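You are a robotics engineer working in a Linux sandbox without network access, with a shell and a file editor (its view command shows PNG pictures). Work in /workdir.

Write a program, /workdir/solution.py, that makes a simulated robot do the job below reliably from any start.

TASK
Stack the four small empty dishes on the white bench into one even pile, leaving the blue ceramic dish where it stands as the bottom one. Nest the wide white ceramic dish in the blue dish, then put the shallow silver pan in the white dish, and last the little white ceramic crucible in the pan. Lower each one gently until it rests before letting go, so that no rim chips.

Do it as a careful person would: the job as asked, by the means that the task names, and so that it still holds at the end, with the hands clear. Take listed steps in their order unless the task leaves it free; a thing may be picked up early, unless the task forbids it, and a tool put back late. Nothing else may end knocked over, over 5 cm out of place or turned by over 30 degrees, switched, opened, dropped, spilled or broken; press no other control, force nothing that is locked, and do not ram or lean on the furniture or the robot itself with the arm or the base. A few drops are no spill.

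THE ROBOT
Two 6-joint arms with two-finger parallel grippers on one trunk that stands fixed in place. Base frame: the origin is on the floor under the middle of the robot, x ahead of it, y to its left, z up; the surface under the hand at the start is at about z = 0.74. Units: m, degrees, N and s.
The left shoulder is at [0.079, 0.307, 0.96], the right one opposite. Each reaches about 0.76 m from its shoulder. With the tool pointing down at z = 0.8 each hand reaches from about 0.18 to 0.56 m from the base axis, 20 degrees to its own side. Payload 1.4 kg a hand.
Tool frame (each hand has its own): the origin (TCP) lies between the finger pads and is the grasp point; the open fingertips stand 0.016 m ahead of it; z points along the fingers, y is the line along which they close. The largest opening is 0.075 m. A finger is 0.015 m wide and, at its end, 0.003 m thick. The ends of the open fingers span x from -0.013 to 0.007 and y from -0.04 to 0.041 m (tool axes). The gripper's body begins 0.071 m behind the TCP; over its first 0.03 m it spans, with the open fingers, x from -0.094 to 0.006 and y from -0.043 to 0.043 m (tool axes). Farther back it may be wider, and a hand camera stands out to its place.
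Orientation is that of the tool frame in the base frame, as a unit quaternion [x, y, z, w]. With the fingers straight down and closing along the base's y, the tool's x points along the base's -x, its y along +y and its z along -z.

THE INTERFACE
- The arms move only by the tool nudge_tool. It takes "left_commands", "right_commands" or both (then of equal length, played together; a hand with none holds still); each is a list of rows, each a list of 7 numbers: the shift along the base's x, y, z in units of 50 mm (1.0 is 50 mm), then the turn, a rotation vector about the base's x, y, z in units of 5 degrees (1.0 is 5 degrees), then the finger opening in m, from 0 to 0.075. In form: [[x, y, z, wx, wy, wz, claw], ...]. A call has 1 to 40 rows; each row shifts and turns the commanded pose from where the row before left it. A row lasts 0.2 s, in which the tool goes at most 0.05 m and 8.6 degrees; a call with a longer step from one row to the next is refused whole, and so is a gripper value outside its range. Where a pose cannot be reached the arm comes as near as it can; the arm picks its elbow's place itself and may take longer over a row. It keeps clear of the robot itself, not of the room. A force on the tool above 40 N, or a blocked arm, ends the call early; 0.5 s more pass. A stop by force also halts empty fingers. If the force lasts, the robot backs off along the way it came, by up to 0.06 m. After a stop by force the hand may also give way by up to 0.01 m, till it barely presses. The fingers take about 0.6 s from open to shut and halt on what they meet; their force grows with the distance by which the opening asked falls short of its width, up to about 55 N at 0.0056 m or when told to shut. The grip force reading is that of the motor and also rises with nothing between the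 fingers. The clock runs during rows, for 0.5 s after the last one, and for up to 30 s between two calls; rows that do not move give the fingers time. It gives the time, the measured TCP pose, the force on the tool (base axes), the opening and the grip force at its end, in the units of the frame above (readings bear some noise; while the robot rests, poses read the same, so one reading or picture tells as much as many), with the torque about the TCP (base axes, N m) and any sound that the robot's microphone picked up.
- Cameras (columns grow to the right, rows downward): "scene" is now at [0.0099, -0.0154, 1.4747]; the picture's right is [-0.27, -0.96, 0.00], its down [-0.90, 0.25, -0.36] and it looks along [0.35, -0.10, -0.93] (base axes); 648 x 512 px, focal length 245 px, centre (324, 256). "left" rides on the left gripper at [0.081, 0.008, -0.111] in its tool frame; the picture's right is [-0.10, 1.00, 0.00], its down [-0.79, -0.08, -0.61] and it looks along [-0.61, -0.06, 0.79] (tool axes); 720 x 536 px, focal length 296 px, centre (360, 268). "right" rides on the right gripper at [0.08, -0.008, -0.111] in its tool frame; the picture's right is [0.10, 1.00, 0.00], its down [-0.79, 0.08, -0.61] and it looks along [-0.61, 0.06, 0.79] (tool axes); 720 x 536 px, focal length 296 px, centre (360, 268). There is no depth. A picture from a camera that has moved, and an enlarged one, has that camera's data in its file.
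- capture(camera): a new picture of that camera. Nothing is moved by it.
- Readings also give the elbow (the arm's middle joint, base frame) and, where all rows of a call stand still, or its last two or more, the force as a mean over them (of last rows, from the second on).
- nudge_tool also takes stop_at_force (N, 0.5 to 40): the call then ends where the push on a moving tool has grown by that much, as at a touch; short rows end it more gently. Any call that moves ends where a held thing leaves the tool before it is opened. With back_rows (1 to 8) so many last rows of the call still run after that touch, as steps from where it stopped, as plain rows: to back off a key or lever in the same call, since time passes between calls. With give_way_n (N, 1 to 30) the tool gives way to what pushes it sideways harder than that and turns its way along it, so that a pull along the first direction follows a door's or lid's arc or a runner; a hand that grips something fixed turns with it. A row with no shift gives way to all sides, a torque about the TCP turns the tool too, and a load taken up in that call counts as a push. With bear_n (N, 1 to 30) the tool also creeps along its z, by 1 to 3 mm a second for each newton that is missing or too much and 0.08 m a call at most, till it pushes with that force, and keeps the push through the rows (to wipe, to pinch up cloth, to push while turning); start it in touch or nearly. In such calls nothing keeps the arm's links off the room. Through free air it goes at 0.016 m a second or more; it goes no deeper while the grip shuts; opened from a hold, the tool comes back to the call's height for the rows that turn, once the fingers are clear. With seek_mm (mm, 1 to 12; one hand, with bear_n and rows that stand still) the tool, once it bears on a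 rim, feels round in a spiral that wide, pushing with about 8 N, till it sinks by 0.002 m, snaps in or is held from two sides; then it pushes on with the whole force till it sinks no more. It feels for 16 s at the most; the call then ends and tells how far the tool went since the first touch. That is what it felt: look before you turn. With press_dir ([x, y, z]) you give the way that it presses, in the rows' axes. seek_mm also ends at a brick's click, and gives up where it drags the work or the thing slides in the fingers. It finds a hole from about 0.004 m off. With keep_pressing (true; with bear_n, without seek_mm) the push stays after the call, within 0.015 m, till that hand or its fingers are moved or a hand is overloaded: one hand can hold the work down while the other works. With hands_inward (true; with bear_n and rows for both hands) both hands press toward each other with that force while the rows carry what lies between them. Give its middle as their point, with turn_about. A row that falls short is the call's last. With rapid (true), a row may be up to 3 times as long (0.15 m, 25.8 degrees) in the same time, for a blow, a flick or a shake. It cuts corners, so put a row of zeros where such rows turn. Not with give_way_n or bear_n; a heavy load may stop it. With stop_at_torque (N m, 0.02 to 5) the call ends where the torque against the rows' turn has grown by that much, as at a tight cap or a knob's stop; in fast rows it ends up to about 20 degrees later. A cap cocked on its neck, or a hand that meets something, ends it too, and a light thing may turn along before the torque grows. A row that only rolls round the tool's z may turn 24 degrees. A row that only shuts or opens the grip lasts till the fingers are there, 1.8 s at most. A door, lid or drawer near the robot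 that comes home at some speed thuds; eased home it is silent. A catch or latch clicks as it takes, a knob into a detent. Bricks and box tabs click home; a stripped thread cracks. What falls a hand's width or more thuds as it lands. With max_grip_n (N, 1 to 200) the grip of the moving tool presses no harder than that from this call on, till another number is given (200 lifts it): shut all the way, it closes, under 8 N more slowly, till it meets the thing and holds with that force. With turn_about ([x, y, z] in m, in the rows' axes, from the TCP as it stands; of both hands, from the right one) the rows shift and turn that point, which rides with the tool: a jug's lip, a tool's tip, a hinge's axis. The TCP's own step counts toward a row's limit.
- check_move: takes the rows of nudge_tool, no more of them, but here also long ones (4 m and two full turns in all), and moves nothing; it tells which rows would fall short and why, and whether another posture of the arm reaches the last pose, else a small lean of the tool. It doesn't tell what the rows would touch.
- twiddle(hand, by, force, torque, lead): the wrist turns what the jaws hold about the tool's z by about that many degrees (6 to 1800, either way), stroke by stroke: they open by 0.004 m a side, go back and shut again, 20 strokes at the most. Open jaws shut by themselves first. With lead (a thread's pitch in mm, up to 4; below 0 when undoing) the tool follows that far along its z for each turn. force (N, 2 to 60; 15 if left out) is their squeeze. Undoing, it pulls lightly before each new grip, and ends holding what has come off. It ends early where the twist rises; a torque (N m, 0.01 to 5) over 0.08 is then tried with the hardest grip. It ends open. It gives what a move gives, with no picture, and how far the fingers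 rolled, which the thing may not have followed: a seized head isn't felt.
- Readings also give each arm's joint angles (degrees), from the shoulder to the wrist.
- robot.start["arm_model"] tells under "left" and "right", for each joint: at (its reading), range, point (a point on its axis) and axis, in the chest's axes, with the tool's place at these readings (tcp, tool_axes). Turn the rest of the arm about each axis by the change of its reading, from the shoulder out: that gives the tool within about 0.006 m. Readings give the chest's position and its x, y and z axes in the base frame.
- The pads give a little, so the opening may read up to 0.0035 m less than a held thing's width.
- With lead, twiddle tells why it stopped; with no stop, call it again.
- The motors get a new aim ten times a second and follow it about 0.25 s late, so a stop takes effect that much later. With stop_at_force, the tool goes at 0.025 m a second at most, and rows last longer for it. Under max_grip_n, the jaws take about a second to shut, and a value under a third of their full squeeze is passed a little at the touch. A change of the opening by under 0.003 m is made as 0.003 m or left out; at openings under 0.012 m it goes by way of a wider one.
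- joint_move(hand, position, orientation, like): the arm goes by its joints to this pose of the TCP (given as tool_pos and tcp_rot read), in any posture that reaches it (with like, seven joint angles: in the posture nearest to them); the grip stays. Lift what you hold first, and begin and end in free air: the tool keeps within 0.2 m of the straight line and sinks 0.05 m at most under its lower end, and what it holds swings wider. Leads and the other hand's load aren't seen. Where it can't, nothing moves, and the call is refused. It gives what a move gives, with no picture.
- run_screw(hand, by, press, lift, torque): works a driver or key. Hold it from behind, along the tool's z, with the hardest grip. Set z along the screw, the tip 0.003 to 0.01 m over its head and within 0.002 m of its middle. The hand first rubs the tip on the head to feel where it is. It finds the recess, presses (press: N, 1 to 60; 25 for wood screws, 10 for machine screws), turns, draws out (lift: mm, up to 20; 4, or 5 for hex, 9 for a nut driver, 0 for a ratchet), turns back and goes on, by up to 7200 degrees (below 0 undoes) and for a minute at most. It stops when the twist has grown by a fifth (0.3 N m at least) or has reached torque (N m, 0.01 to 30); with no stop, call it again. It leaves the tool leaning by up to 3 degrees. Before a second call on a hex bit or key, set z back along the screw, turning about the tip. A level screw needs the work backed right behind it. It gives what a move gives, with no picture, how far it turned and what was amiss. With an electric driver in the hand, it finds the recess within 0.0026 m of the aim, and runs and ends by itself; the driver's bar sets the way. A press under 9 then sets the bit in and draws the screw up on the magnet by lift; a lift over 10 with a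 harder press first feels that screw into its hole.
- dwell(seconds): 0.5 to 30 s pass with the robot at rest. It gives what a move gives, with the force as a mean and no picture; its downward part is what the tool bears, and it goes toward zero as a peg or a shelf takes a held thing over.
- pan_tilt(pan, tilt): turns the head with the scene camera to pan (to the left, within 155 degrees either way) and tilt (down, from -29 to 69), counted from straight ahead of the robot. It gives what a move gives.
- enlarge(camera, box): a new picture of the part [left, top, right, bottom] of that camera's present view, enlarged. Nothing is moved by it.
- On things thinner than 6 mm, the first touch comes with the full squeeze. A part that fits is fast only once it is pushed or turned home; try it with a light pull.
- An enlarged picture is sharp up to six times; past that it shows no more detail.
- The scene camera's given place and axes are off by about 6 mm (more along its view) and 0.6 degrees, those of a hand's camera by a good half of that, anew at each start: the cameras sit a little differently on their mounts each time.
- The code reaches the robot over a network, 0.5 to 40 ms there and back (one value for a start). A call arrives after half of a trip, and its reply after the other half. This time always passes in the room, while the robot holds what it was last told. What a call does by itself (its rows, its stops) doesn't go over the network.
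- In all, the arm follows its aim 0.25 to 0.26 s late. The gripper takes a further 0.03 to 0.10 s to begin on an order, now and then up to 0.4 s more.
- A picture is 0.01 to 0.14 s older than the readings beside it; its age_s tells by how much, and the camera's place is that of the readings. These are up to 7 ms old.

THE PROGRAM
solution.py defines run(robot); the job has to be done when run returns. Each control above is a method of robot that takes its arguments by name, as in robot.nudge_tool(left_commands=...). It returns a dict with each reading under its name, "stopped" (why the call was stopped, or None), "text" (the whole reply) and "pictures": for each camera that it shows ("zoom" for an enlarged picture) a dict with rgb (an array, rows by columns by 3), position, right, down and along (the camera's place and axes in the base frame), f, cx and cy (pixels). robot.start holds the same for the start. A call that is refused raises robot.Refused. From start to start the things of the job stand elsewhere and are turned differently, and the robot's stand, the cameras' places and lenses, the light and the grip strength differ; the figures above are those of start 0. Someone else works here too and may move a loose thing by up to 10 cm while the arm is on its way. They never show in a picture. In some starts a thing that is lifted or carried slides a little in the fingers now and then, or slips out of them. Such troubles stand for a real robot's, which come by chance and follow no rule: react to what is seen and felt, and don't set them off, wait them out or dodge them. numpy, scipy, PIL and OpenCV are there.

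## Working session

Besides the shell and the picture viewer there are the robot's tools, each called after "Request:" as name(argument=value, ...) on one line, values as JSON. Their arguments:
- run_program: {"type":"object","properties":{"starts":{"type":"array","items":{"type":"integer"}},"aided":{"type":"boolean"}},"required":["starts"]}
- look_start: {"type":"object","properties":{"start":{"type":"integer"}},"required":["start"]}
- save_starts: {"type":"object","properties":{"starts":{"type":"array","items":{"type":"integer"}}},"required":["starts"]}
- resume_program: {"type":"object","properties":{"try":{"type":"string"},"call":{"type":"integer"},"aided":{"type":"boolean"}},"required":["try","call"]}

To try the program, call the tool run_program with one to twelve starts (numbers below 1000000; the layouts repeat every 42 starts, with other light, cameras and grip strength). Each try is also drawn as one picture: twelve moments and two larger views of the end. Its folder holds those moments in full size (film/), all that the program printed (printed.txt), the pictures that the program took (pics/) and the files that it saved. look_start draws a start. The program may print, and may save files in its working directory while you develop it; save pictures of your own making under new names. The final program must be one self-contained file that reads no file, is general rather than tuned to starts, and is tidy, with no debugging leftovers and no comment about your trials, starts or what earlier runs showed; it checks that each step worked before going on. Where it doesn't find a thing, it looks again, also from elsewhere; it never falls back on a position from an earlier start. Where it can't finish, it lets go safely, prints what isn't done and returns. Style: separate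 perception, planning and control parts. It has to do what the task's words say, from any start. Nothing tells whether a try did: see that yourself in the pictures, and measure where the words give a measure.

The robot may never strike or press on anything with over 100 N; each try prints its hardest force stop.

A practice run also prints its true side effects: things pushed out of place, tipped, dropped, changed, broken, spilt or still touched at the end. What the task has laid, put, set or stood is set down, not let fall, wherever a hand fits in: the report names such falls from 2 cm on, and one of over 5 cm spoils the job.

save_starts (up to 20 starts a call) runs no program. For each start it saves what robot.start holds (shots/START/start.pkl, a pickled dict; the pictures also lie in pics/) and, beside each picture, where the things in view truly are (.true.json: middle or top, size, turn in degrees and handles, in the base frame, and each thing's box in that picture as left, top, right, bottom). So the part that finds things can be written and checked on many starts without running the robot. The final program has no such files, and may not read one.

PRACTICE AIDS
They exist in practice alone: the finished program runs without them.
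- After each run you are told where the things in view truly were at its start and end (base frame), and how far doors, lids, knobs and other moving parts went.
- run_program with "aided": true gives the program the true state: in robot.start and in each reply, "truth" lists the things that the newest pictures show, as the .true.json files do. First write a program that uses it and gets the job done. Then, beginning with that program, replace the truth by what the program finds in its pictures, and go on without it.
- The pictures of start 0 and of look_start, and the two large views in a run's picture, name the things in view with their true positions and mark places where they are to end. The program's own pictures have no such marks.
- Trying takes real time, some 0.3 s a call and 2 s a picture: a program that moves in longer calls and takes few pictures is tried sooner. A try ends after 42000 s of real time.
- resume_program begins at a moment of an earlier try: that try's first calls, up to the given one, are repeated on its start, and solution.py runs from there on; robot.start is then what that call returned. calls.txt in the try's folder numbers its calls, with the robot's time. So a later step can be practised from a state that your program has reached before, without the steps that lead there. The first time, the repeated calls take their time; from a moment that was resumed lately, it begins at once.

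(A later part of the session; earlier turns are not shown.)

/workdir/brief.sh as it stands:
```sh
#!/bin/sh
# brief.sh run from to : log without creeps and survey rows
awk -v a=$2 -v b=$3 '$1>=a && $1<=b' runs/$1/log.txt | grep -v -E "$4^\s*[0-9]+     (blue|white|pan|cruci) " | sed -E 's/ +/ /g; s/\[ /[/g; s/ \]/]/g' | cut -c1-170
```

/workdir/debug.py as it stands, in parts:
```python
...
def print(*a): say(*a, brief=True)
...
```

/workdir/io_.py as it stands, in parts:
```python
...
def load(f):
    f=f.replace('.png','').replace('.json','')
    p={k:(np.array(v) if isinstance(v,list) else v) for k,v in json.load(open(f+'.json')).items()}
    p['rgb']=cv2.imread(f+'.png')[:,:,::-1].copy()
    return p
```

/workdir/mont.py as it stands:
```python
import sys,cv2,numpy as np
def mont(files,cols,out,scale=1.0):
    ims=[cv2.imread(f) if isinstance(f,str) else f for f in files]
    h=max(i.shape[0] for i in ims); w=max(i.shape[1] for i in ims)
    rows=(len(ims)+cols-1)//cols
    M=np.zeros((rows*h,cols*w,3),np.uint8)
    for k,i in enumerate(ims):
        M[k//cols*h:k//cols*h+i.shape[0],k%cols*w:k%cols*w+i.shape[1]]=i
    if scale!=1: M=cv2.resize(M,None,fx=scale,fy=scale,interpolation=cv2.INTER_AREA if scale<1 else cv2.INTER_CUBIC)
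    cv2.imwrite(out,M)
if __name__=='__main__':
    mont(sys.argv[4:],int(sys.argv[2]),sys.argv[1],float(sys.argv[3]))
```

Request:
run_program(starts=[10,11,12,13,14,15,16,17,25,40], aided=true)

```text
start 10: the program ran to its end; ended at 207 s after 143 calls; force stops 0; side effects: none; picture: runs/020_start10/film.png
truly, at the start (base frame, m): etching dish middle [0.495, -0.037, 0.755], turned 4.0 degrees; rinsing dish middle [0.521, -0.249, 0.76], turned -87.0 degrees; weighing pan middle [0.451, -0.429, 0.748], turned -66.0 degrees; crucible middle [0.465, 0.102, 0.76], turned -62.0 degrees; lower grip lever middle [0.642, -0.231, 0.872], turned to 0.0 degrees (shut 0.0, open 55.0); sanding disc middle [0.685, 0.445, 0.965], turned to 0.0 degrees (shut 0.0, open 360.0); upper grip lever middle [0.642, -0.428, 0.922], turned to 0.0 degrees (shut 0.0, open 55.0); upper left grip jaw middle [0.688, -0.314, 0.995], slid to 0.0 (shut 0.0, open 0.003); upper right grip jaw middle [0.688, -0.345, 0.995], slid to 0.0 (shut 0.0, open 0.003); lower left grip jaw middle [0.688, -0.314, 0.859], slid to 0.0 (shut 0.0, open 0.003); lower right grip jaw middle [0.688, -0.345, 0.859], slid to 0.0 (shut 0.0, open 0.003); belt sander power switch middle [0.72, 0.445, 0.799], turned to -0.0 degrees (shut 0.0, open 24.0)
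truly, at the end (base frame, m): etching dish middle [0.52, -0.25, 0.779], turned -8.0 degrees; rinsing dish middle [0.52, -0.25, 0.76], turned -87.0 degrees; weighing pan middle [0.522, -0.25, 0.775], turned -56.0 degrees; crucible middle [0.523, -0.249, 0.791], turned -65.0 degrees
truly, parts that move: lower grip lever turns from 0 (shut) to 55 (open) degrees: 0 at the start, 0 to 0 on the way, 0 at the end; sanding disc turns from 0 (shut) to 360 (open) degrees: 0 at the start, 0 to 0 on the way, 0 at the end; upper grip lever turns from 0 (shut) to 55 (open) degrees: 0 at the start, 0 to 0 on the way, 0 at the end; upper left grip jaw slides from 0 (shut) to 3 (open) mm: 0 at the start, 0 to 0 on the way, 0 at the end; upper right grip jaw slides from 0 (shut) to 3 (open) mm: 0 at the start, 0 to 0 on the way, 0 at the end; lower left grip jaw slides from 0 (shut) to 3 (open) mm: 0 at the start, 0 to 0 on the way, 0 at the end; lower right grip jaw slides from 0 (shut) to 3 (open) mm: 0 at the start, 0 to 0 on the way, 0 at the end; belt sander power switch turns from 0 (shut) to 24 (open) degrees: -0 at the start, -0 to -0 on the way, -0 at the end
143 The four dishes are in one even pile.
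143 END off [ 0  0 14] [2 0 2] [ 3  1 31]

start 11: the program ran to its end; ended at 218 s after 153 calls; force stops 0; side effects: none; picture: runs/020_start11/film.png
truly, at the start (base frame, m): etching dish middle [0.554, 0.094, 0.755], turned -36.0 degrees; rinsing dish middle [0.485, -0.122, 0.76], turned 14.0 degrees; weighing pan middle [0.558, -0.305, 0.748], turned -87.0 degrees; crucible middle [0.535, 0.296, 0.76], turned 131.0 degrees; lower grip lever middle [0.642, -0.231, 0.872], turned to 0.0 degrees (shut 0.0, open 55.0); sanding disc middle [0.685, 0.445, 0.965], turned to 0.0 degrees (shut 0.0, open 360.0); upper left grip jaw middle [0.688, -0.314, 0.995], slid to 0.0 (shut 0.0, open 0.003); upper right grip jaw middle [0.688, -0.345, 0.995], slid to 0.0 (shut 0.0, open 0.003); upper grip lever middle [0.642, -0.428, 0.922], turned to 0.0 degrees (shut 0.0, open 55.0)
truly, at the end (base frame, m): etching dish middle [0.485, -0.121, 0.782], turned -72.0 degrees; rinsing dish middle [0.485, -0.121, 0.76], turned 13.0 degrees; weighing pan middle [0.488, -0.121, 0.778], turned -66.0 degrees; crucible middle [0.487, -0.123, 0.794], turned 106.0 degrees
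truly, parts that move: lower grip lever turns from 0 (shut) to 55 (open) degrees: 0 at the start, 0 to 0 on the way, 0 at the end; sanding disc turns from 0 (shut) to 360 (open) degrees: 0 at the start, 0 to 0 on the way, 0 at the end; upper left grip jaw slides from 0 (shut) to 3 (open) mm: 0 at the start, 0 to 0 on the way, 0 at the end; upper right grip jaw slides from 0 (shut) to 3 (open) mm: 0 at the start, 0 to 0 on the way, 0 at the end; upper grip lever turns from 0 (shut) to 55 (open) degrees: 0 at the start, 0 to 0 on the way, 0 at the end; belt sander power switch turns from 0 (shut) to 24 (open) degrees: -0 at the start, -0 to -0 on the way, -0 at the end; belt tension lever turns from 0 (shut) to 40 (open) degrees: -0 at the start, -0 to -0 on the way, -0 at the end; lower left grip jaw slides from 0 (shut) to 3 (open) mm: 0 at the start, 0 to 0 on the way, 0 at the end
153 The four dishes are in one even pile.
153 END off [ 0  0 17] [3 0 5] [ 2 -2 34]

start 12: the program ran to its end; ended at 270 s after 190 calls; force stops 0; side effects: none; picture: runs/020_start12/film.png
truly, at the start (base frame, m): etching dish middle [0.533, -0.018, 0.755], turned -25.0 degrees; rinsing dish middle [0.435, -0.263, 0.76], turned -75.0 degrees; weighing pan middle [0.433, -0.461, 0.748], turned -57.0 degrees; crucible middle [0.494, 0.22, 0.76], turned -39.0 degrees; upper grip lever middle [0.642, -0.378, 0.922], turned to 0.0 degrees (shut 0.0, open 55.0); lower grip lever middle [0.642, -0.181, 0.872], turned to 0.0 degrees (shut 0.0, open 55.0); upper right grip jaw middle [0.688, -0.295, 0.995], slid to 0.0 (shut 0.0, open 0.003); sanding disc middle [0.685, 0.495, 0.965], turned to 0.0 degrees (shut 0.0, open 360.0); upper left grip jaw middle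 [0.688, -0.264, 0.995], slid to 0.0 (shut 0.0, open 0.003); lower right grip jaw middle [0.688, -0.295, 0.859], slid to 0.0 (shut 0.0, open 0.003); lower left grip jaw middle [0.688, -0.264, 0.859], slid to 0.0 (shut 0.0, open 0.003); belt tension lever middle [0.742, 0.305, 0.944], turned to -0.0 degrees (shut 0.0, open 40.0)
truly, at the end (base frame, m): etching dish middle [0.435, -0.263, 0.778], turned -51.0 degrees; rinsing dish middle [0.435, -0.263, 0.76], turned -75.0 degrees; weighing pan middle [0.438, -0.263, 0.774], turned -41.0 degrees; crucible middle [0.435, -0.263, 0.791], turned -55.0 degrees; crosshead down button middle [0.562, -0.693, 0.998], slid to -0.0 (shut 0.0, open 0.004); crosshead up button middle [0.562, -0.693, 1.04], slid to -0.0 (shut 0.0, open 0.004); tensile test button middle [0.562, -0.693, 0.945], slid to -0.0 (shut 0.0, open 0.004)
truly, parts that move: upper grip lever turns from 0 (shut) to 55 (open) degrees: 0 at the start, 0 to 0 on the way, 0 at the end; lower grip lever turns from 0 (shut) to 55 (open) degrees: 0 at the start, 0 to 0 on the way, 0 at the end; upper right grip jaw slides from 0 (shut) to 3 (open) mm: 0 at the start, 0 to 0 on the way, 0 at the end; sanding disc turns from 0 (shut) to 360 (open) degrees: 0 at the start, 0 to 0 on the way, 0 at the end; upper left grip jaw slides from 0 (shut) to 3 (open) mm: 0 at the start, 0 to 0 on the way, 0 at the end; lower right grip jaw slides from 0 (shut) to 3 (open) mm: 0 at the start, 0 to 0 on the way, 0 at the end; lower left grip jaw slides from 0 (shut) to 3 (open) mm: 0 at the start, 0 to 0 on the way, 0 at the end; belt tension lever turns from 0 (shut) to 40 (open) degrees: -0 at the start, -0 to -0 on the way, -0 at the end
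102 PLAN crucible left 0.96 [-18.   0.] [  0. -12.] RELAY [428.  -8. 780.]
190 The four dishes are in one even pile.
190 END off [ 0  0 13] [3 0 1] [ 0  0 31]

start 13: the program ran to its end; ended at 280 s after 189 calls; force stops 0; side effects: none; picture: runs/020_start13/film.png
truly, at the start (base frame, m): etching dish middle [0.548, -0.074, 0.755], turned -170.0 degrees; rinsing dish middle [0.56, -0.272, 0.76], turned -121.0 degrees; weighing pan middle [0.541, -0.504, 0.748], turned 79.0 degrees; crucible middle [0.575, 0.116, 0.76], turned 166.0 degrees; sanding disc middle [0.685, 0.445, 0.965], turned to 0.0 degrees (shut 0.0, open 360.0); lower grip lever middle [0.642, -0.231, 0.872], turned to 0.0 degrees (shut 0.0, open 55.0); upper grip lever middle [0.642, -0.428, 0.922], turned to 0.0 degrees (shut 0.0, open 55.0); upper left grip jaw middle [0.688, -0.314, 0.995], slid to 0.0 (shut 0.0, open 0.003); upper right grip jaw middle [0.688, -0.345, 0.995], slid to 0.0 (shut 0.0, open 0.003); belt tension lever middle [0.742, 0.255, 0.944], turned to -0.0 degrees (shut 0.0, open 40.0)
truly, at the end (base frame, m): etching dish middle [0.559, -0.272, 0.779], turned 164.0 degrees; rinsing dish middle [0.559, -0.272, 0.76], turned -121.0 degrees; weighing pan middle [0.562, -0.272, 0.775], turned 81.0 degrees; crucible middle [0.559, -0.272, 0.791], turned 160.0 degrees; upper grip lever middle [0.642, -0.428, 0.922], turned to 0.0 degrees (shut 0.0, open 55.0)
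truly, parts that move: sanding disc turns from 0 (shut) to 360 (open) degrees: 0 at the start, 0 to 0 on the way, 0 at the end; lower grip lever turns from 0 (shut) to 55 (open) degrees: 0 at the start, 0 to 0 on the way, 0 at the end; upper grip lever turns from 0 (shut) to 55 (open) degrees: 0 at the start, 0 to 0 on the way, 0 at the end; upper left grip jaw slides from 0 (shut) to 3 (open) mm: 0 at the start, 0 to 0 on the way, 0 at the end; upper right grip jaw slides from 0 (shut) to 3 (open) mm: 0 at the start, 0 to 0 on the way, 0 at the end; belt tension lever turns from 0 (shut) to 40 (open) degrees: -0 at the start, -0 to -0 on the way, -0 at the end; lower right grip jaw slides from 0 (shut) to 3 (open) mm: 0 at the start, 0 to 0 on the way, 0 at the end; lower left grip jaw slides from 0 (shut) to 3 (open) mm: 0 at the start, 0 to 0 on the way, 0 at the end
107 PLAN crucible left 0.90 [-28.   0.] [0. 0.] RELAY [452.  -8. 780.]
189 The four dishes are in one even pile.
189 END off [ 0  0 14] [3 0 2] [ 0  0 31]

start 14: the program ran to its end; ended at 240 s after 161 calls; force stops 0; side effects: none; picture: runs/020_start14/film.png
truly, at the start (base frame, m): etching dish middle [0.461, 0.237, 0.755], turned 17.0 degrees; rinsing dish middle [0.552, 0.035, 0.76], turned 164.0 degrees; weighing pan middle [0.54, -0.151, 0.748], turned 45.0 degrees; crucible middle [0.484, 0.414, 0.76], turned -90.0 degrees; lower grip lever middle [0.642, -0.181, 0.872], turned to 0.0 degrees (shut 0.0, open 55.0); upper left grip jaw middle [0.688, -0.264, 0.995], slid to 0.0 (shut 0.0, open 0.003); upper right grip jaw middle [0.688, -0.295, 0.995], slid to 0.0 (shut 0.0, open 0.003); lower left grip jaw middle [0.688, -0.264, 0.859], slid to 0.0 (shut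 0.0, open 0.003); belt tension lever middle [0.742, 0.305, 0.944], turned to -0.0 degrees (shut 0.0, open 40.0); upper grip lever middle [0.642, -0.378, 0.922], turned to 0.0 degrees (shut 0.0, open 55.0); lower right grip jaw middle [0.688, -0.295, 0.859], slid to 0.0 (shut 0.0, open 0.003)
truly, at the end (base frame, m): etching dish middle [0.552, 0.035, 0.781], turned -10.0 degrees; rinsing dish middle [0.552, 0.035, 0.76], turned 164.0 degrees; weighing pan middle [0.554, 0.037, 0.777], turned 66.0 degrees; crucible middle [0.552, 0.037, 0.794], turned -114.0 degrees; crosshead down button middle [0.562, -0.693, 0.998], slid to -0.0 (shut 0.0, open 0.004); crosshead up button middle [0.562, -0.693, 1.04], slid to -0.0 (shut 0.0, open 0.004); tensile test button middle [0.562, -0.693, 0.945], slid to -0.0 (shut 0.0, open 0.004)
truly, parts that move: lower grip lever turns from 0 (shut) to 55 (open) degrees: 0 at the start, 0 to 0 on the way, 0 at the end; upper left grip jaw slides from 0 (shut) to 3 (open) mm: 0 at the start, 0 to 0 on the way, 0 at the end; upper right grip jaw slides from 0 (shut) to 3 (open) mm: 0 at the start, 0 to 0 on the way, 0 at the end; lower left grip jaw slides from 0 (shut) to 3 (open) mm: 0 at the start, 0 to 0 on the way, 0 at the end; belt tension lever turns from 0 (shut) to 40 (open) degrees: -0 at the start, -0 to -0 on the way, -0 at the end; upper grip lever turns from 0 (shut) to 55 (open) degrees: 0 at the start, 0 to 0 on the way, 0 at the end; lower right grip jaw slides from 0 (shut) to 3 (open) mm: 0 at the start, 0 to 0 on the way, 0 at the end; tensile test button slides from 0 (shut) to 4 (open) mm: -0 at the start, -0 to -0 on the way, -0 at the end
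161 The four dishes are in one even pile.
161 END off [ 0  0 16] [2 2 4] [ 0  2 34]

start 15: the program ran to its end; ended at 246 s after 172 calls; force stops 0; side effects: none; picture: runs/020_start15/film.png
truly, at the start (base frame, m): etching dish middle [0.507, -0.066, 0.755], turned 65.0 degrees; rinsing dish middle [0.557, -0.248, 0.76], turned 159.0 degrees; weighing pan middle [0.49, -0.443, 0.748], turned -156.0 degrees; crucible middle [0.478, 0.104, 0.76], turned -77.0 degrees; upper grip lever middle [0.642, -0.428, 0.922], turned to 0.0 degrees (shut 0.0, open 55.0); lower grip lever middle [0.642, -0.231, 0.872], turned to 0.0 degrees (shut 0.0, open 55.0); sanding disc middle [0.685, 0.445, 0.965], turned to 0.0 degrees (shut 0.0, open 360.0); upper left grip jaw middle [0.688, -0.314, 0.995], slid to 0.0 (shut 0.0, open 0.003); upper right grip jaw middle [0.688, -0.345, 0.995], slid to 0.0 (shut 0.0, open 0.003); lower left grip jaw middle [0.688, -0.314, 0.859], slid to 0.0 (shut 0.0, open 0.003); lower right grip jaw middle [0.688, -0.345, 0.859], slid to 0.0 (shut 0.0, open 0.003); belt sander power switch middle [0.72, 0.445, 0.799], turned to -0.0 degrees (shut 0.0, open 24.0)
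truly, at the end (base frame, m): etching dish middle [0.557, -0.248, 0.781], turned 62.0 degrees; rinsing dish middle [0.557, -0.248, 0.76], turned 158.0 degrees; weighing pan middle [0.558, -0.248, 0.777], turned -147.0 degrees; crucible middle [0.558, -0.248, 0.794], turned -73.0 degrees
truly, parts that move: upper grip lever turns from 0 (shut) to 55 (open) degrees: 0 at the start, 0 to 0 on the way, 0 at the end; lower grip lever turns from 0 (shut) to 55 (open) degrees: 0 at the start, 0 to 0 on the way, 0 at the end; sanding disc turns from 0 (shut) to 360 (open) degrees: 0 at the start, 0 to 0 on the way, 0 at the end; upper left grip jaw slides from 0 (shut) to 3 (open) mm: 0 at the start, 0 to 0 on the way, 0 at the end; upper right grip jaw slides from 0 (shut) to 3 (open) mm: 0 at the start, 0 to 0 on the way, 0 at the end; lower left grip jaw slides from 0 (shut) to 3 (open) mm: 0 at the start, 0 to 0 on the way, 0 at the end; lower right grip jaw slides from 0 (shut) to 3 (open) mm: 0 at the start, 0 to 0 on the way, 0 at the end; belt sander power switch turns from 0 (shut) to 24 (open) degrees: -0 at the start, -0 to -0 on the way, -0 at the end
 52 Looking again: the pan is not where it was.
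172 The four dishes are in one even pile.
172 END off [ 0  0 16] [1 0 4] [ 1  0 34]

start 16: the program ran to its end; ended at 198 s after 136 calls; force stops 0; side effects: none; picture: runs/020_start16/film.png
truly, at the start (base frame, m): etching dish middle [0.379, -0.098, 0.755], turned 10.0 degrees; rinsing dish middle [0.505, -0.267, 0.76], turned -70.0 degrees; weighing pan middle [0.441, -0.51, 0.748], turned 65.0 degrees; crucible middle [0.478, 0.044, 0.76], turned -114.0 degrees; lower grip lever middle [0.592, -0.281, 0.872], turned to 0.0 degrees (shut 0.0, open 55.0); upper grip lever middle [0.592, -0.478, 0.922], turned to 0.0 degrees (shut 0.0, open 55.0); upper left grip jaw middle [0.638, -0.364, 0.995], slid to 0.0 (shut 0.0, open 0.003); upper right grip jaw middle [0.638, -0.395, 0.995], slid to 0.0 (shut 0.0, open 0.003); lower left grip jaw middle [0.638, -0.364, 0.859], slid to 0.0 (shut 0.0, open 0.003); lower right grip jaw middle [0.638, -0.395, 0.859], slid to 0.0 (shut 0.0, open 0.003)
truly, at the end (base frame, m): etching dish middle [0.505, -0.267, 0.779], turned 9.0 degrees; rinsing dish middle [0.505, -0.268, 0.76], turned -70.0 degrees; weighing pan middle [0.508, -0.269, 0.775], turned 78.0 degrees; crucible middle [0.505, -0.267, 0.792], turned -114.0 degrees; upper grip lever middle [0.592, -0.478, 0.922], turned to 0.0 degrees (shut 0.0, open 55.0); sanding disc middle [0.635, 0.395, 0.965], turned to 0.0 degrees (shut 0.0, open 360.0); upper right grip jaw middle [0.638, -0.395, 0.995], slid to 0.0 (shut 0.0, open 0.003); lower grip lever middle [0.592, -0.281, 0.872], turned to 0.0 degrees (shut 0.0, open 55.0); upper left grip jaw middle [0.638, -0.364, 0.995], slid to 0.0 (shut 0.0, open 0.003)
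truly, parts that move: lower grip lever turns from 0 (shut) to 55 (open) degrees: 0 at the start, 0 to 0 on the way, 0 at the end; upper grip lever turns from 0 (shut) to 55 (open) degrees: 0 at the start, 0 to 0 on the way, 0 at the end; upper left grip jaw slides from 0 (shut) to 3 (open) mm: 0 at the start, 0 to 0 on the way, 0 at the end; upper right grip jaw slides from 0 (shut) to 3 (open) mm: 0 at the start, 0 to 0 on the way, 0 at the end; lower left grip jaw slides from 0 (shut) to 3 (open) mm: 0 at the start, 0 to 0 on the way, 0 at the end; lower right grip jaw slides from 0 (shut) to 3 (open) mm: 0 at the start, 0 to 0 on the way, 0 at the end; sanding disc turns from 0 (shut) to 360 (open) degrees: 0 at the start, 0 to 0 on the way, 0 at the end; test speed dial turns from 0 (shut) to 240 (open) degrees: 120 at the start, 120 to 120 on the way, 120 at the end
136 The four dishes are in one even pile.
136 END off [ 0  1 14] [ 3 -1  2] [ 0  1 32]

start 17: the program ran to its end; ended at 328 s after 190 calls; force stops 7, the hardest at 50 N; side effects: none; picture: runs/020_start17/film.png
truly, at the start (base frame, m): etching dish middle [0.571, 0.196, 0.755], turned 93.0 degrees; rinsing dish middle [0.502, 0.015, 0.76], turned 59.0 degrees; weighing pan middle [0.624, -0.149, 0.748], turned 74.0 degrees; crucible middle [0.58, 0.369, 0.76], turned 6.0 degrees; lower grip lever middle [0.692, -0.181, 0.872], turned to 0.0 degrees (shut 0.0, open 55.0)
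truly, at the end (base frame, m): etching dish middle [0.502, 0.016, 0.782], turned 70.0 degrees; rinsing dish middle [0.502, 0.016, 0.76], turned 60.0 degrees; weighing pan middle [0.504, 0.016, 0.778], turned 93.0 degrees; crucible middle [0.58, 0.369, 0.76], turned 6.0 degrees
truly, parts that move: lower grip lever turns from 0 (shut) to 55 (open) degrees: 0 at the start, 0 to 0 on the way, 0 at the end; sanding disc turns from 0 (shut) to 360 (open) degrees: 0 at the start, 0 to 0 on the way, 0 at the end; belt tension lever turns from 0 (shut) to 40 (open) degrees: -0 at the start, -0 to -0 on the way, -0 at the end; belt sander power switch turns from 0 (shut) to 24 (open) degrees: -0 at the start, -0 to -0 on the way, -0 at the end; lower left grip jaw slides from 0 (shut) to 3 (open) mm: 0 at the start, 0 to 0 on the way, 0 at the end; lower right grip jaw slides from 0 (shut) to 3 (open) mm: 0 at the start, 0 to 0 on the way, 0 at the end; upper left grip jaw slides from 0 (shut) to 3 (open) mm: 0 at the start, 0 to 0 on the way, 0 at the end; upper grip lever turns from 0 (shut) to 55 (open) degrees: 0 at the start, 0 to 0 on the way, 0 at the end
 66 Looking again: the pan is not where it was.
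134 Looking again: the left arm stopped: stopped in row 7 (left hand): the force on the tool passed its limit at 46 N (the readings are from after the stop); the commanded pose is now the measured one.
143 Looking again: the left arm stopped: stopped in row 6 (left hand): the force on the tool passed its limit at 50 N (the readings are from after the stop); the commanded pose is now the measured one.
152 Looking again: the left arm stopped: stopped in row 5 (left hand): the force on the tool passed its limit at 47 N (the readings are from after the stop); the commanded pose is now the measured one.
159 Looking again: the left arm stopped: stopped in row 29 (left hand): the force on the tool passed its limit at 40 N (the readings are from after the stop); the commanded pose is now the measured one.
166 Looking again: the left arm stopped: stopped in row 30 (left hand): the force on the tool passed its limit at 40 N (the readings are from after the stop); the commanded pose is now the measured one.
175 Looking again: the left arm stopped: stopped in row 7 (left hand): the force on the tool passed its limit at 47 N (the readings are from after the stop); the commanded pose is now the measured one.
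184 Looking again: the left arm stopped: stopped in row 6 (left hand): the force on the tool passed its limit at 48 N (the readings are from after the stop); the commanded pose is now the measured one.
190 Not done, not in the pile: crucible.
190 END off [ 0  0 17] [2 0 5] [ 78 353   0]

start 25: the program ran to its end; ended at 375 s after 239 calls; force stops 0; side effects: none; picture: runs/020_start25/film.png
truly, at the start (base frame, m): etching dish middle [0.578, 0.058, 0.755], turned -162.0 degrees; rinsing dish middle [0.605, -0.171, 0.76], turned 131.0 degrees; weighing pan middle [0.539, -0.35, 0.748], turned -27.0 degrees; crucible middle [0.604, 0.189, 0.76], turned -72.0 degrees; lower grip lever middle [0.692, -0.181, 0.872], turned to 0.0 degrees (shut 0.0, open 55.0)
truly, at the end (base frame, m): etching dish middle [0.604, -0.172, 0.78], turned 177.0 degrees; rinsing dish middle [0.604, -0.172, 0.76], turned 130.0 degrees; weighing pan middle [0.605, -0.172, 0.776], turned -1.0 degrees; crucible middle [0.603, -0.174, 0.793], turned -82.0 degrees
truly, parts that move: lower grip lever turns from 0 (shut) to 55 (open) degrees: 0 at the start, 0 to 0 on the way, 0 at the end; sanding disc turns from 0 (shut) to 360 (open) degrees: 0 at the start, 0 to 0 on the way, 0 at the end; belt tension lever turns from 0 (shut) to 40 (open) degrees: -0 at the start, -0 to -0 on the way, -0 at the end; belt sander power switch turns from 0 (shut) to 24 (open) degrees: -0 at the start, -0 to -0 on the way, -0 at the end; lower left grip jaw slides from 0 (shut) to 3 (open) mm: 0 at the start, 0 to 0 on the way, 0 at the end; upper left grip jaw slides from 0 (shut) to 3 (open) mm: 0 at the start, 0 to 0 on the way, 0 at the end; lower right grip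 jaw slides from 0 (shut) to 3 (open) mm: 0 at the start, 0 to 0 on the way, 0 at the end; upper right grip jaw slides from 0 (shut) to 3 (open) mm: 0 at the start, 0 to 0 on the way, 0 at the end
  7 PLAN white dish left 0.59 [ 0. 15.] [-12. -24.] RELAY [548.  -8. 770.]
 95 Looking again: the pan is not where it was.
150 PLAN crucible left 0.88 [-28.   0.] [  0. -12.] RELAY [524.  -8. 780.]
239 The four dishes are in one even pile.
239 END off [ 0  0 15] [1 0 3] [-1 -2 33]

start 40: the program ran to its end; ended at 222 s after 157 calls; force stops 0; side effects: none; picture: runs/020_start40/film.png
truly, at the start (base frame, m): etching dish middle [0.555, -0.081, 0.755], turned -84.0 degrees; rinsing dish middle [0.449, -0.295, 0.76], turned -3.0 degrees; weighing pan middle [0.579, -0.395, 0.748], turned 179.0 degrees; crucible middle [0.478, 0.165, 0.76], turned -60.0 degrees; lower grip lever middle [0.642, -0.231, 0.872], turned to 0.0 degrees (shut 0.0, open 55.0); upper grip lever middle [0.642, -0.428, 0.922], turned to 0.0 degrees (shut 0.0, open 55.0); upper left grip jaw middle [0.688, -0.314, 0.995], slid to 0.0 (shut 0.0, open 0.003); upper right grip jaw middle [0.688, -0.345, 0.995], slid to 0.0 (shut 0.0, open 0.003); lower left grip jaw middle [0.688, -0.314, 0.859], slid to 0.0 (shut 0.0, open 0.003); lower right grip jaw middle [0.688, -0.345, 0.859], slid to 0.0 (shut 0.0, open 0.003)
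truly, at the end (base frame, m): etching dish middle [0.449, -0.296, 0.778], turned -107.0 degrees; rinsing dish middle [0.449, -0.296, 0.76], turned -4.0 degrees; weighing pan middle [0.452, -0.296, 0.775], turned -171.0 degrees; crucible middle [0.451, -0.296, 0.791], turned -97.0 degrees; upper grip lever middle [0.642, -0.428, 0.922], turned to 0.0 degrees (shut 0.0, open 55.0)
truly, parts that move: lower grip lever turns from 0 (shut) to 55 (open) degrees: 0 at the start, 0 to 0 on the way, 0 at the end; upper grip lever turns from 0 (shut) to 55 (open) degrees: 0 at the start, 0 to 0 on the way, 0 at the end; upper left grip jaw slides from 0 (shut) to 3 (open) mm: 0 at the start, 0 to 0 on the way, 0 at the end; upper right grip jaw slides from 0 (shut) to 3 (open) mm: 0 at the start, 0 to 0 on the way, 0 at the end; lower left grip jaw slides from 0 (shut) to 3 (open) mm: 0 at the start, 0 to 0 on the way, 0 at the end; lower right grip jaw slides from 0 (shut) to 3 (open) mm: 0 at the start, 0 to 0 on the way, 0 at the end; test speed dial turns from 0 (shut) to 240 (open) degrees: 120 at the start, 120 to 120 on the way, 120 at the end; tensile test button slides from 0 (shut) to 4 (open) mm: -0 at the start, -0 to -0 on the way, -0 at the end
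157 The four dishes are in one even pile.
157 END off [ 0  0 13] [3 0 2] [ 2  0 31]
```

```bash
cd /workdir && ./brief.sh 020_start17 122 160 '' | head -50; ls runs/020_start17/film | head -20
```

```text
122 fit white 0.56 [502.3 14.6 800.1] moved [0. 0.1 0.1] tilt [-0.4 -0.8] T[502. 16. 782.] foot 0.765 tilt 1
122 follow white 0.56 moved [0. 0.1 0.1]
122 fit pan 0.74 [504.1 14.7 788.5] moved [1.7 -0.1 -0.2] tilt [-0.4 -0.6] T[504. 16. 778.] foot 0.769 tilt 1
122 panlook 0.56 0.74 rel [1.8 0.1 -11.7] true [2. 0. -12.2] tips [-28.7 -7.1 -4.1]
123 creep z 817.1 err [0. -1.2 -1.3] [-0.1 0.1 -0.3] F [-5.3, -5.2, -0.5] w 0.0053
124 travel lead [0. -0.4 -2.3 1.5 0.3 -0.1] q [43 46 74 41 98 -73] off [-0.2 -0.1 -0.7 0.2 -0.1 -0.2]
126 travel lead [0.2 0.4 -1.2 0.6 0.1 0.6] q [-39 -8 108 80 90 -40] off [-0.2 -0.1 -0.7 0.2 -0.1 -0.2]
131 fit white 0.69 [501. 16.8 801.4] moved [-5.1 -0.2 7.4] tilt [-1.1 -0.8] T[502. 16. 782.] foot 0.765 tilt 1
131 fit pan 0.61 [504.3 17.2 786.5] moved [-1.8 0.3 4.] tilt [-1.8 -1.] T[504. 16. 778.] foot 0.769 tilt 1
131 fit cruci 0.36 [505.9 41. 808.4] moved [-1.1 23.7 -2.6] tilt [-0.5 -0.1] T[580. 369. 760.] foot 0.74 tilt 0
131 SURVEY pile 3
131 PLAN crucible left 0.89 [-28. 0.] [0. 0.] 
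132 travel lead [0. 0. 0. 0. 0. 0.] q [-8 42 74 44 88 -6] off [0. 0. 0. 0. 0. 0.]
133 fit cruci 0.71 [583.4 368.4 776.2] moved [-1.5 -3.7 -3.8] tilt [-0.2 0.2] T[580. 369. 760.] foot 0.74 tilt 0
134 STOP stopped in row 7 (left hand): the force on the tool passed its limit at 46 N (the readings are from after the stop); the commanded pose is now the measured one
134 Looking again: the left arm stopped: stopped in row 7 (left hand): the force on the tool passed its limit at 46 N (the readings are from after the stop); the commande
135 travel lead [-0.5 -0.7 0. 2. 2.6 0.1] q [-39 -7 107 78 87 -39] off [0. 0. 0. 0. 0. 0.]
140 fit white 0.69 [501.2 17.1 800.4] moved [-4.4 -0.1 6.4] tilt [-1.2 -0.7] T[502. 16. 782.] foot 0.765 tilt 1
140 fit pan 0.62 [503.4 17.4 787.5] moved [-2.2 0.3 5.] tilt [-1.5 -1.1] T[504. 16. 778.] foot 0.769 tilt 1
140 fit cruci 0.38 [517.4 -5.8 797.7] moved [10.6 -23.3 -13.3] tilt [0.3 0.] T[580. 369. 760.] foot 0.74 tilt 0
140 SURVEY pile 3
140 PLAN crucible left 0.89 [-28. 0.] [0. 0.] 
141 travel lead [0. 0. 0. 0. 0. 0.] q [-9 42 73 45 86 -6] off [0. 0. 0. 0. 0. 0.]
142 fit cruci 0.70 [584.4 369.5 775.7] moved [-0.1 -2.7 -4.3] tilt [-0.3 0.3] T[580. 369. 760.] foot 0.74 tilt 0
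143 STOP stopped in row 6 (left hand): the force on the tool passed its limit at 50 N (the readings are from after the stop); the commanded pose is now the measured one
143 Looking again: the left arm stopped: stopped in row 6 (left hand): the force on the tool passed its limit at 50 N (the readings are from after the stop); the commande
144 travel lead [-0.5 -1.2 0. 2.8 3. 0.3] q [-39 -6 107 78 87 -40] off [0. 0. 0. 0. 0. 0.]
149 fit white 0.69 [501.7 16.5 801.] moved [-4.9 -0.3 7.] tilt [-1.3 -0.8] T[502. 16. 782.] foot 0.765 tilt 1
149 fit pan 0.62 [504.4 16.9 787.] moved [-2. 0.1 4.5] tilt [-1.7 -1.] T[504. 16. 778.] foot 0.769 tilt 1
149 fit cruci 0.37 [501.4 -6.7 816.4] moved [-6.1 -23.8 5.4] tilt [0. 0.8] T[580. 369. 760.] foot 0.74 tilt 0
149 SURVEY pile 3
149 PLAN crucible left 0.89 [-28. 0.] [0. -12.] 
150 travel lead [0. 0. 0. 0. 0. 0.] q [-9 42 73 45 87 -6] off [0. 0. 0. 0. 0. 0.]
151 fit cruci 0.71 [584.4 369.1 775.7] moved [-1. -2.9 -4.3] tilt [-0.3 0.3] T[580. 369. 760.] foot 0.74 tilt 0
152 STOP stopped in row 5 (left hand): the force on the tool passed its limit at 47 N (the readings are from after the stop); the commanded pose is now the measured one
152 Looking again: the left arm stopped: stopped in row 5 (left hand): the force on the tool passed its limit at 47 N (the readings are from after the stop); the commande
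153 travel lead [-0.4 -1. -0. 2.3 2.8 0.4] q [-39 -6 107 78 87 -40] off [0. 0. 0. 0. 0. 0.]
158 fit white 0.69 [501.2 16.9 801.1] moved [-4.9 -0.2 7.1] tilt [-1.2 -0.8] T[502. 16. 782.] foot 0.765 tilt 1
158 fit pan 0.61 [504.2 17.3 786.6] moved [-1.8 0.2 4.1] tilt [-1.7 -1.] T[504. 16. 778.] foot 0.769 tilt 1
158 fit cruci 0.38 [489.4 40. 829.7] moved [-17.7 22.6 18.7] tilt [0.5 -0.7] T[580. 369. 760.] foot 0.74 tilt 0
158 SURVEY pile 3
158 PLAN crucible left 0.89 [-28. 0.] [0. 0.] 
159 STOP stopped in row 29 (left hand): the force on the tool passed its limit at 40 N (the readings are from after the stop); the commanded pose is now the measured one
159 Looking again: the left arm stopped: stopped in row 29 (left hand): the force on the tool passed its limit at 40 N (the readings are from after the stop); the command
160 travel lead [-0.5 0.4 -0.6 0.2 0.2 -0.3] q [-39 -8 108 80 90 -39] off [0. 0. 0. 0. 0. 0.]
00_0s.png
01_25s.png
02_43s.png
03_74s.png
04_107s.png
05_129s.png
06_161s.png
07_188s.png
08_229s.png
09_268s.png
10_306s.png
11_328s.png
```

View /workdir/runs/020_start17/film.png

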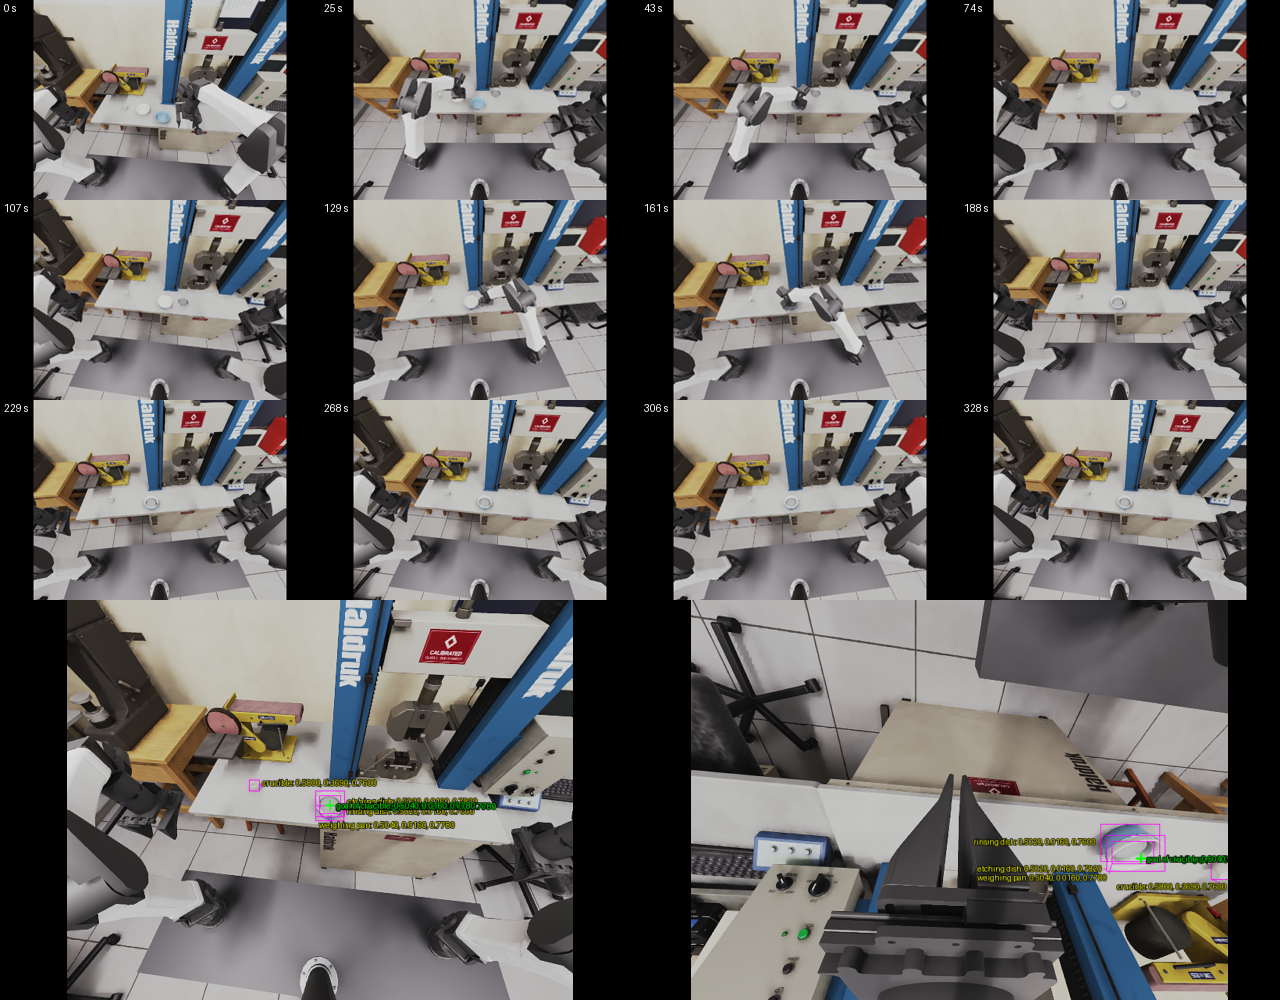

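```bash
cd /workdir && python3 - <<'E'
import pickle,glob,cv2
from mont import mont
run='020_start17'
calls=[l.split() for l in open(f'runs/{run}/calls.txt') if l[0].isdigit()]
ns=[int(c[0]) for c in calls if c[3]=='enlarge']; files=sorted(glob.glob(f'runs/{run}/pics/*_zoom.png')); F=dict(zip(ns,files))
L={e['n']:e for e in pickle.load(open(f'runs/{run}/log.pkl','rb')) if e['kind']=='call'}
for n in(132,134,143,159,166): print(n,' | '.join(l for l in L[n]['text'].split('\n') if not l.startswith(('right','chest','head','stop')))[:420])
print([f for f in sorted(glob.glob(f'runs/{run}/pics/*png'))][-40:-25])
mont([F[129],F[133]],2,'v/a.jpg')
E
python3 - <<'E'
import json
for t in json.load(open('/workdir/shots/17/pics/000_scene.true.json'))['things']: print({k:v for k,v in t.items() if k not in('box','handles')})
E
```

```text
132 t: 198.9 | left_tool_pos: [0.5383, 0.3688, 0.8623] | left_tcp_rot: [-0.019, 0.985, 0.003, 0.173] | left_ft_force: [-24.3, -5.1, 10.4] | left_ft_torque: [0.94, -1.89, 0.47] | left_width: 0.0642 | left_grip_force: 0.2 | left_joint angles: [-8.4, 41.8, 0.0, 74.2, 44.1, 87.9, -5.8] | left_elbow: [0.254, 0.3291, 1.157] | left joints allow a turn about the tool's z of: [110.0, -130.0]
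134 t: 201.1 | left_tool_pos: [0.5302, 0.3689, 0.856] | left_tcp_rot: [-0.033, 0.984, 0.017, 0.172] | left_ft_force: [-5.2, -1.3, 2.0] | left_ft_torque: [0.14, -0.11, 0.21] | left_width: 0.0644 | left_grip_force: 0.1 | left_joint angles: [-8.0, 40.3, 0.0, 78.2, 41.6, 89.8, -4.2] | left_elbow: [0.2489, 0.327, 1.1611] | left joints allow a turn about the tool's z of: [110.0, -120.0]
143 t: 221.8 | left_tool_pos: [0.5291, 0.3673, 0.8619] | left_tcp_rot: [-0.035, 0.986, 0.012, 0.16] | left_ft_force: [-1.2, -1.2, 2.3] | left_ft_torque: [0.03, 0.12, 0.13] | left_width: 0.0644 | left_grip_force: 0.0 | left_joint angles: [-8.0, 41.0, 0.0, 75.6, 44.9, 89.5, -3.9] | left_elbow: [0.251, 0.327, 1.159] | left joints allow a turn about the tool's z of: [110.0, -120.0]
159 t: 260.2 | left_tool_pos: [0.5492, 0.3688, 0.858] | left_tcp_rot: [0.01, 0.963, -0.004, 0.271] | left_ft_force: [0.4, 0.2, 0.8] | left_ft_torque: [-0.02, -0.05, -0.01] | left_width: 0.0644 | left_grip_force: 0.0 | left_joint angles: [-9.1, 35.1, 0.0, 89.4, 24.5, 84.5, -8.7] | left_elbow: [0.2299, 0.327, 1.1761] | left joints allow a turn about the tool's z of: [110.0, -130.0]
166 t: 278.5 | left_tool_pos: [0.5452, 0.3662, 0.8586] | left_tcp_rot: [0.001, 0.97, 0.0, 0.244] | left_ft_force: [1.4, -0.5, 2.2] | left_ft_torque: [-0.01, 0.03, 0.0] | left_width: 0.0644 | left_grip_force: 0.1 | left_joint angles: [-8.5, 36.5, 0.0, 86.0, 29.6, 86.0, -7.6] | left_elbow: [0.2348, 0.3259, 1.1719] | left joints allow a turn about the tool's z of: [110.0, -130.0]
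['runs/020_start17/pics/138_zoom.png', 'runs/020_start17/pics/140_zoom.png', 'runs/020_start17/pics/142_zoom.png', 'runs/020_start17/pics/149_scene.png', 'runs/020_start17/pics/150_zoom.png', 'runs/020_start17/pics/151_zoom.png', 'runs/020_start17/pics/152_zoom.png', 'runs/020_start17/pics/155_zoom.png', 'runs/020_start17/pics/159_scene.png', 'runs/020_start17/pics/160_zoom.png', 'runs/020_start17/pics/161_zoom.png', 'runs/020_start17/pics/162_zoom.png', 'runs/020_start17/pics/165_zoom.png', 'runs/020_start17/pics/169_scene.png', 'runs/020_start17/pics/170_zoom.png']
{'name': 'etching dish', 'centre': [0.571, 0.196, 0.755], 'size': [0.12, 0.117, 0.031], 'yaw': 93.0, 'tilt': 0, 'foot_top_z': [0.74, 0.771]}
{'name': 'rinsing dish', 'centre': [0.502, 0.015, 0.76], 'size': [0.12, 0.117, 0.041], 'yaw': 59.0, 'tilt': 0, 'foot_top_z': [0.74, 0.781]}
{'name': 'weighing pan', 'centre': [0.624, -0.149, 0.748], 'size': [0.09, 0.09, 0.015], 'yaw': 74.0, 'tilt': 0, 'foot_top_z': [0.74, 0.755]}
{'name': 'crucible', 'centre': [0.58, 0.369, 0.76], 'size': [0.042, 0.042, 0.04], 'yaw': 6.0, 'tilt': 0, 'foot_top_z': [0.74, 0.78]}
{'name': 'lower grip lever', 'centre': [0.692, -0.181, 0.872], 'moves': 'turns', 'axis': [0.0, -1.0, 0.0], 'pivot': [0.692, -0.12, 0.785], 'now': 0.0, 'shut_open': [0.0, 55.0]}
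```

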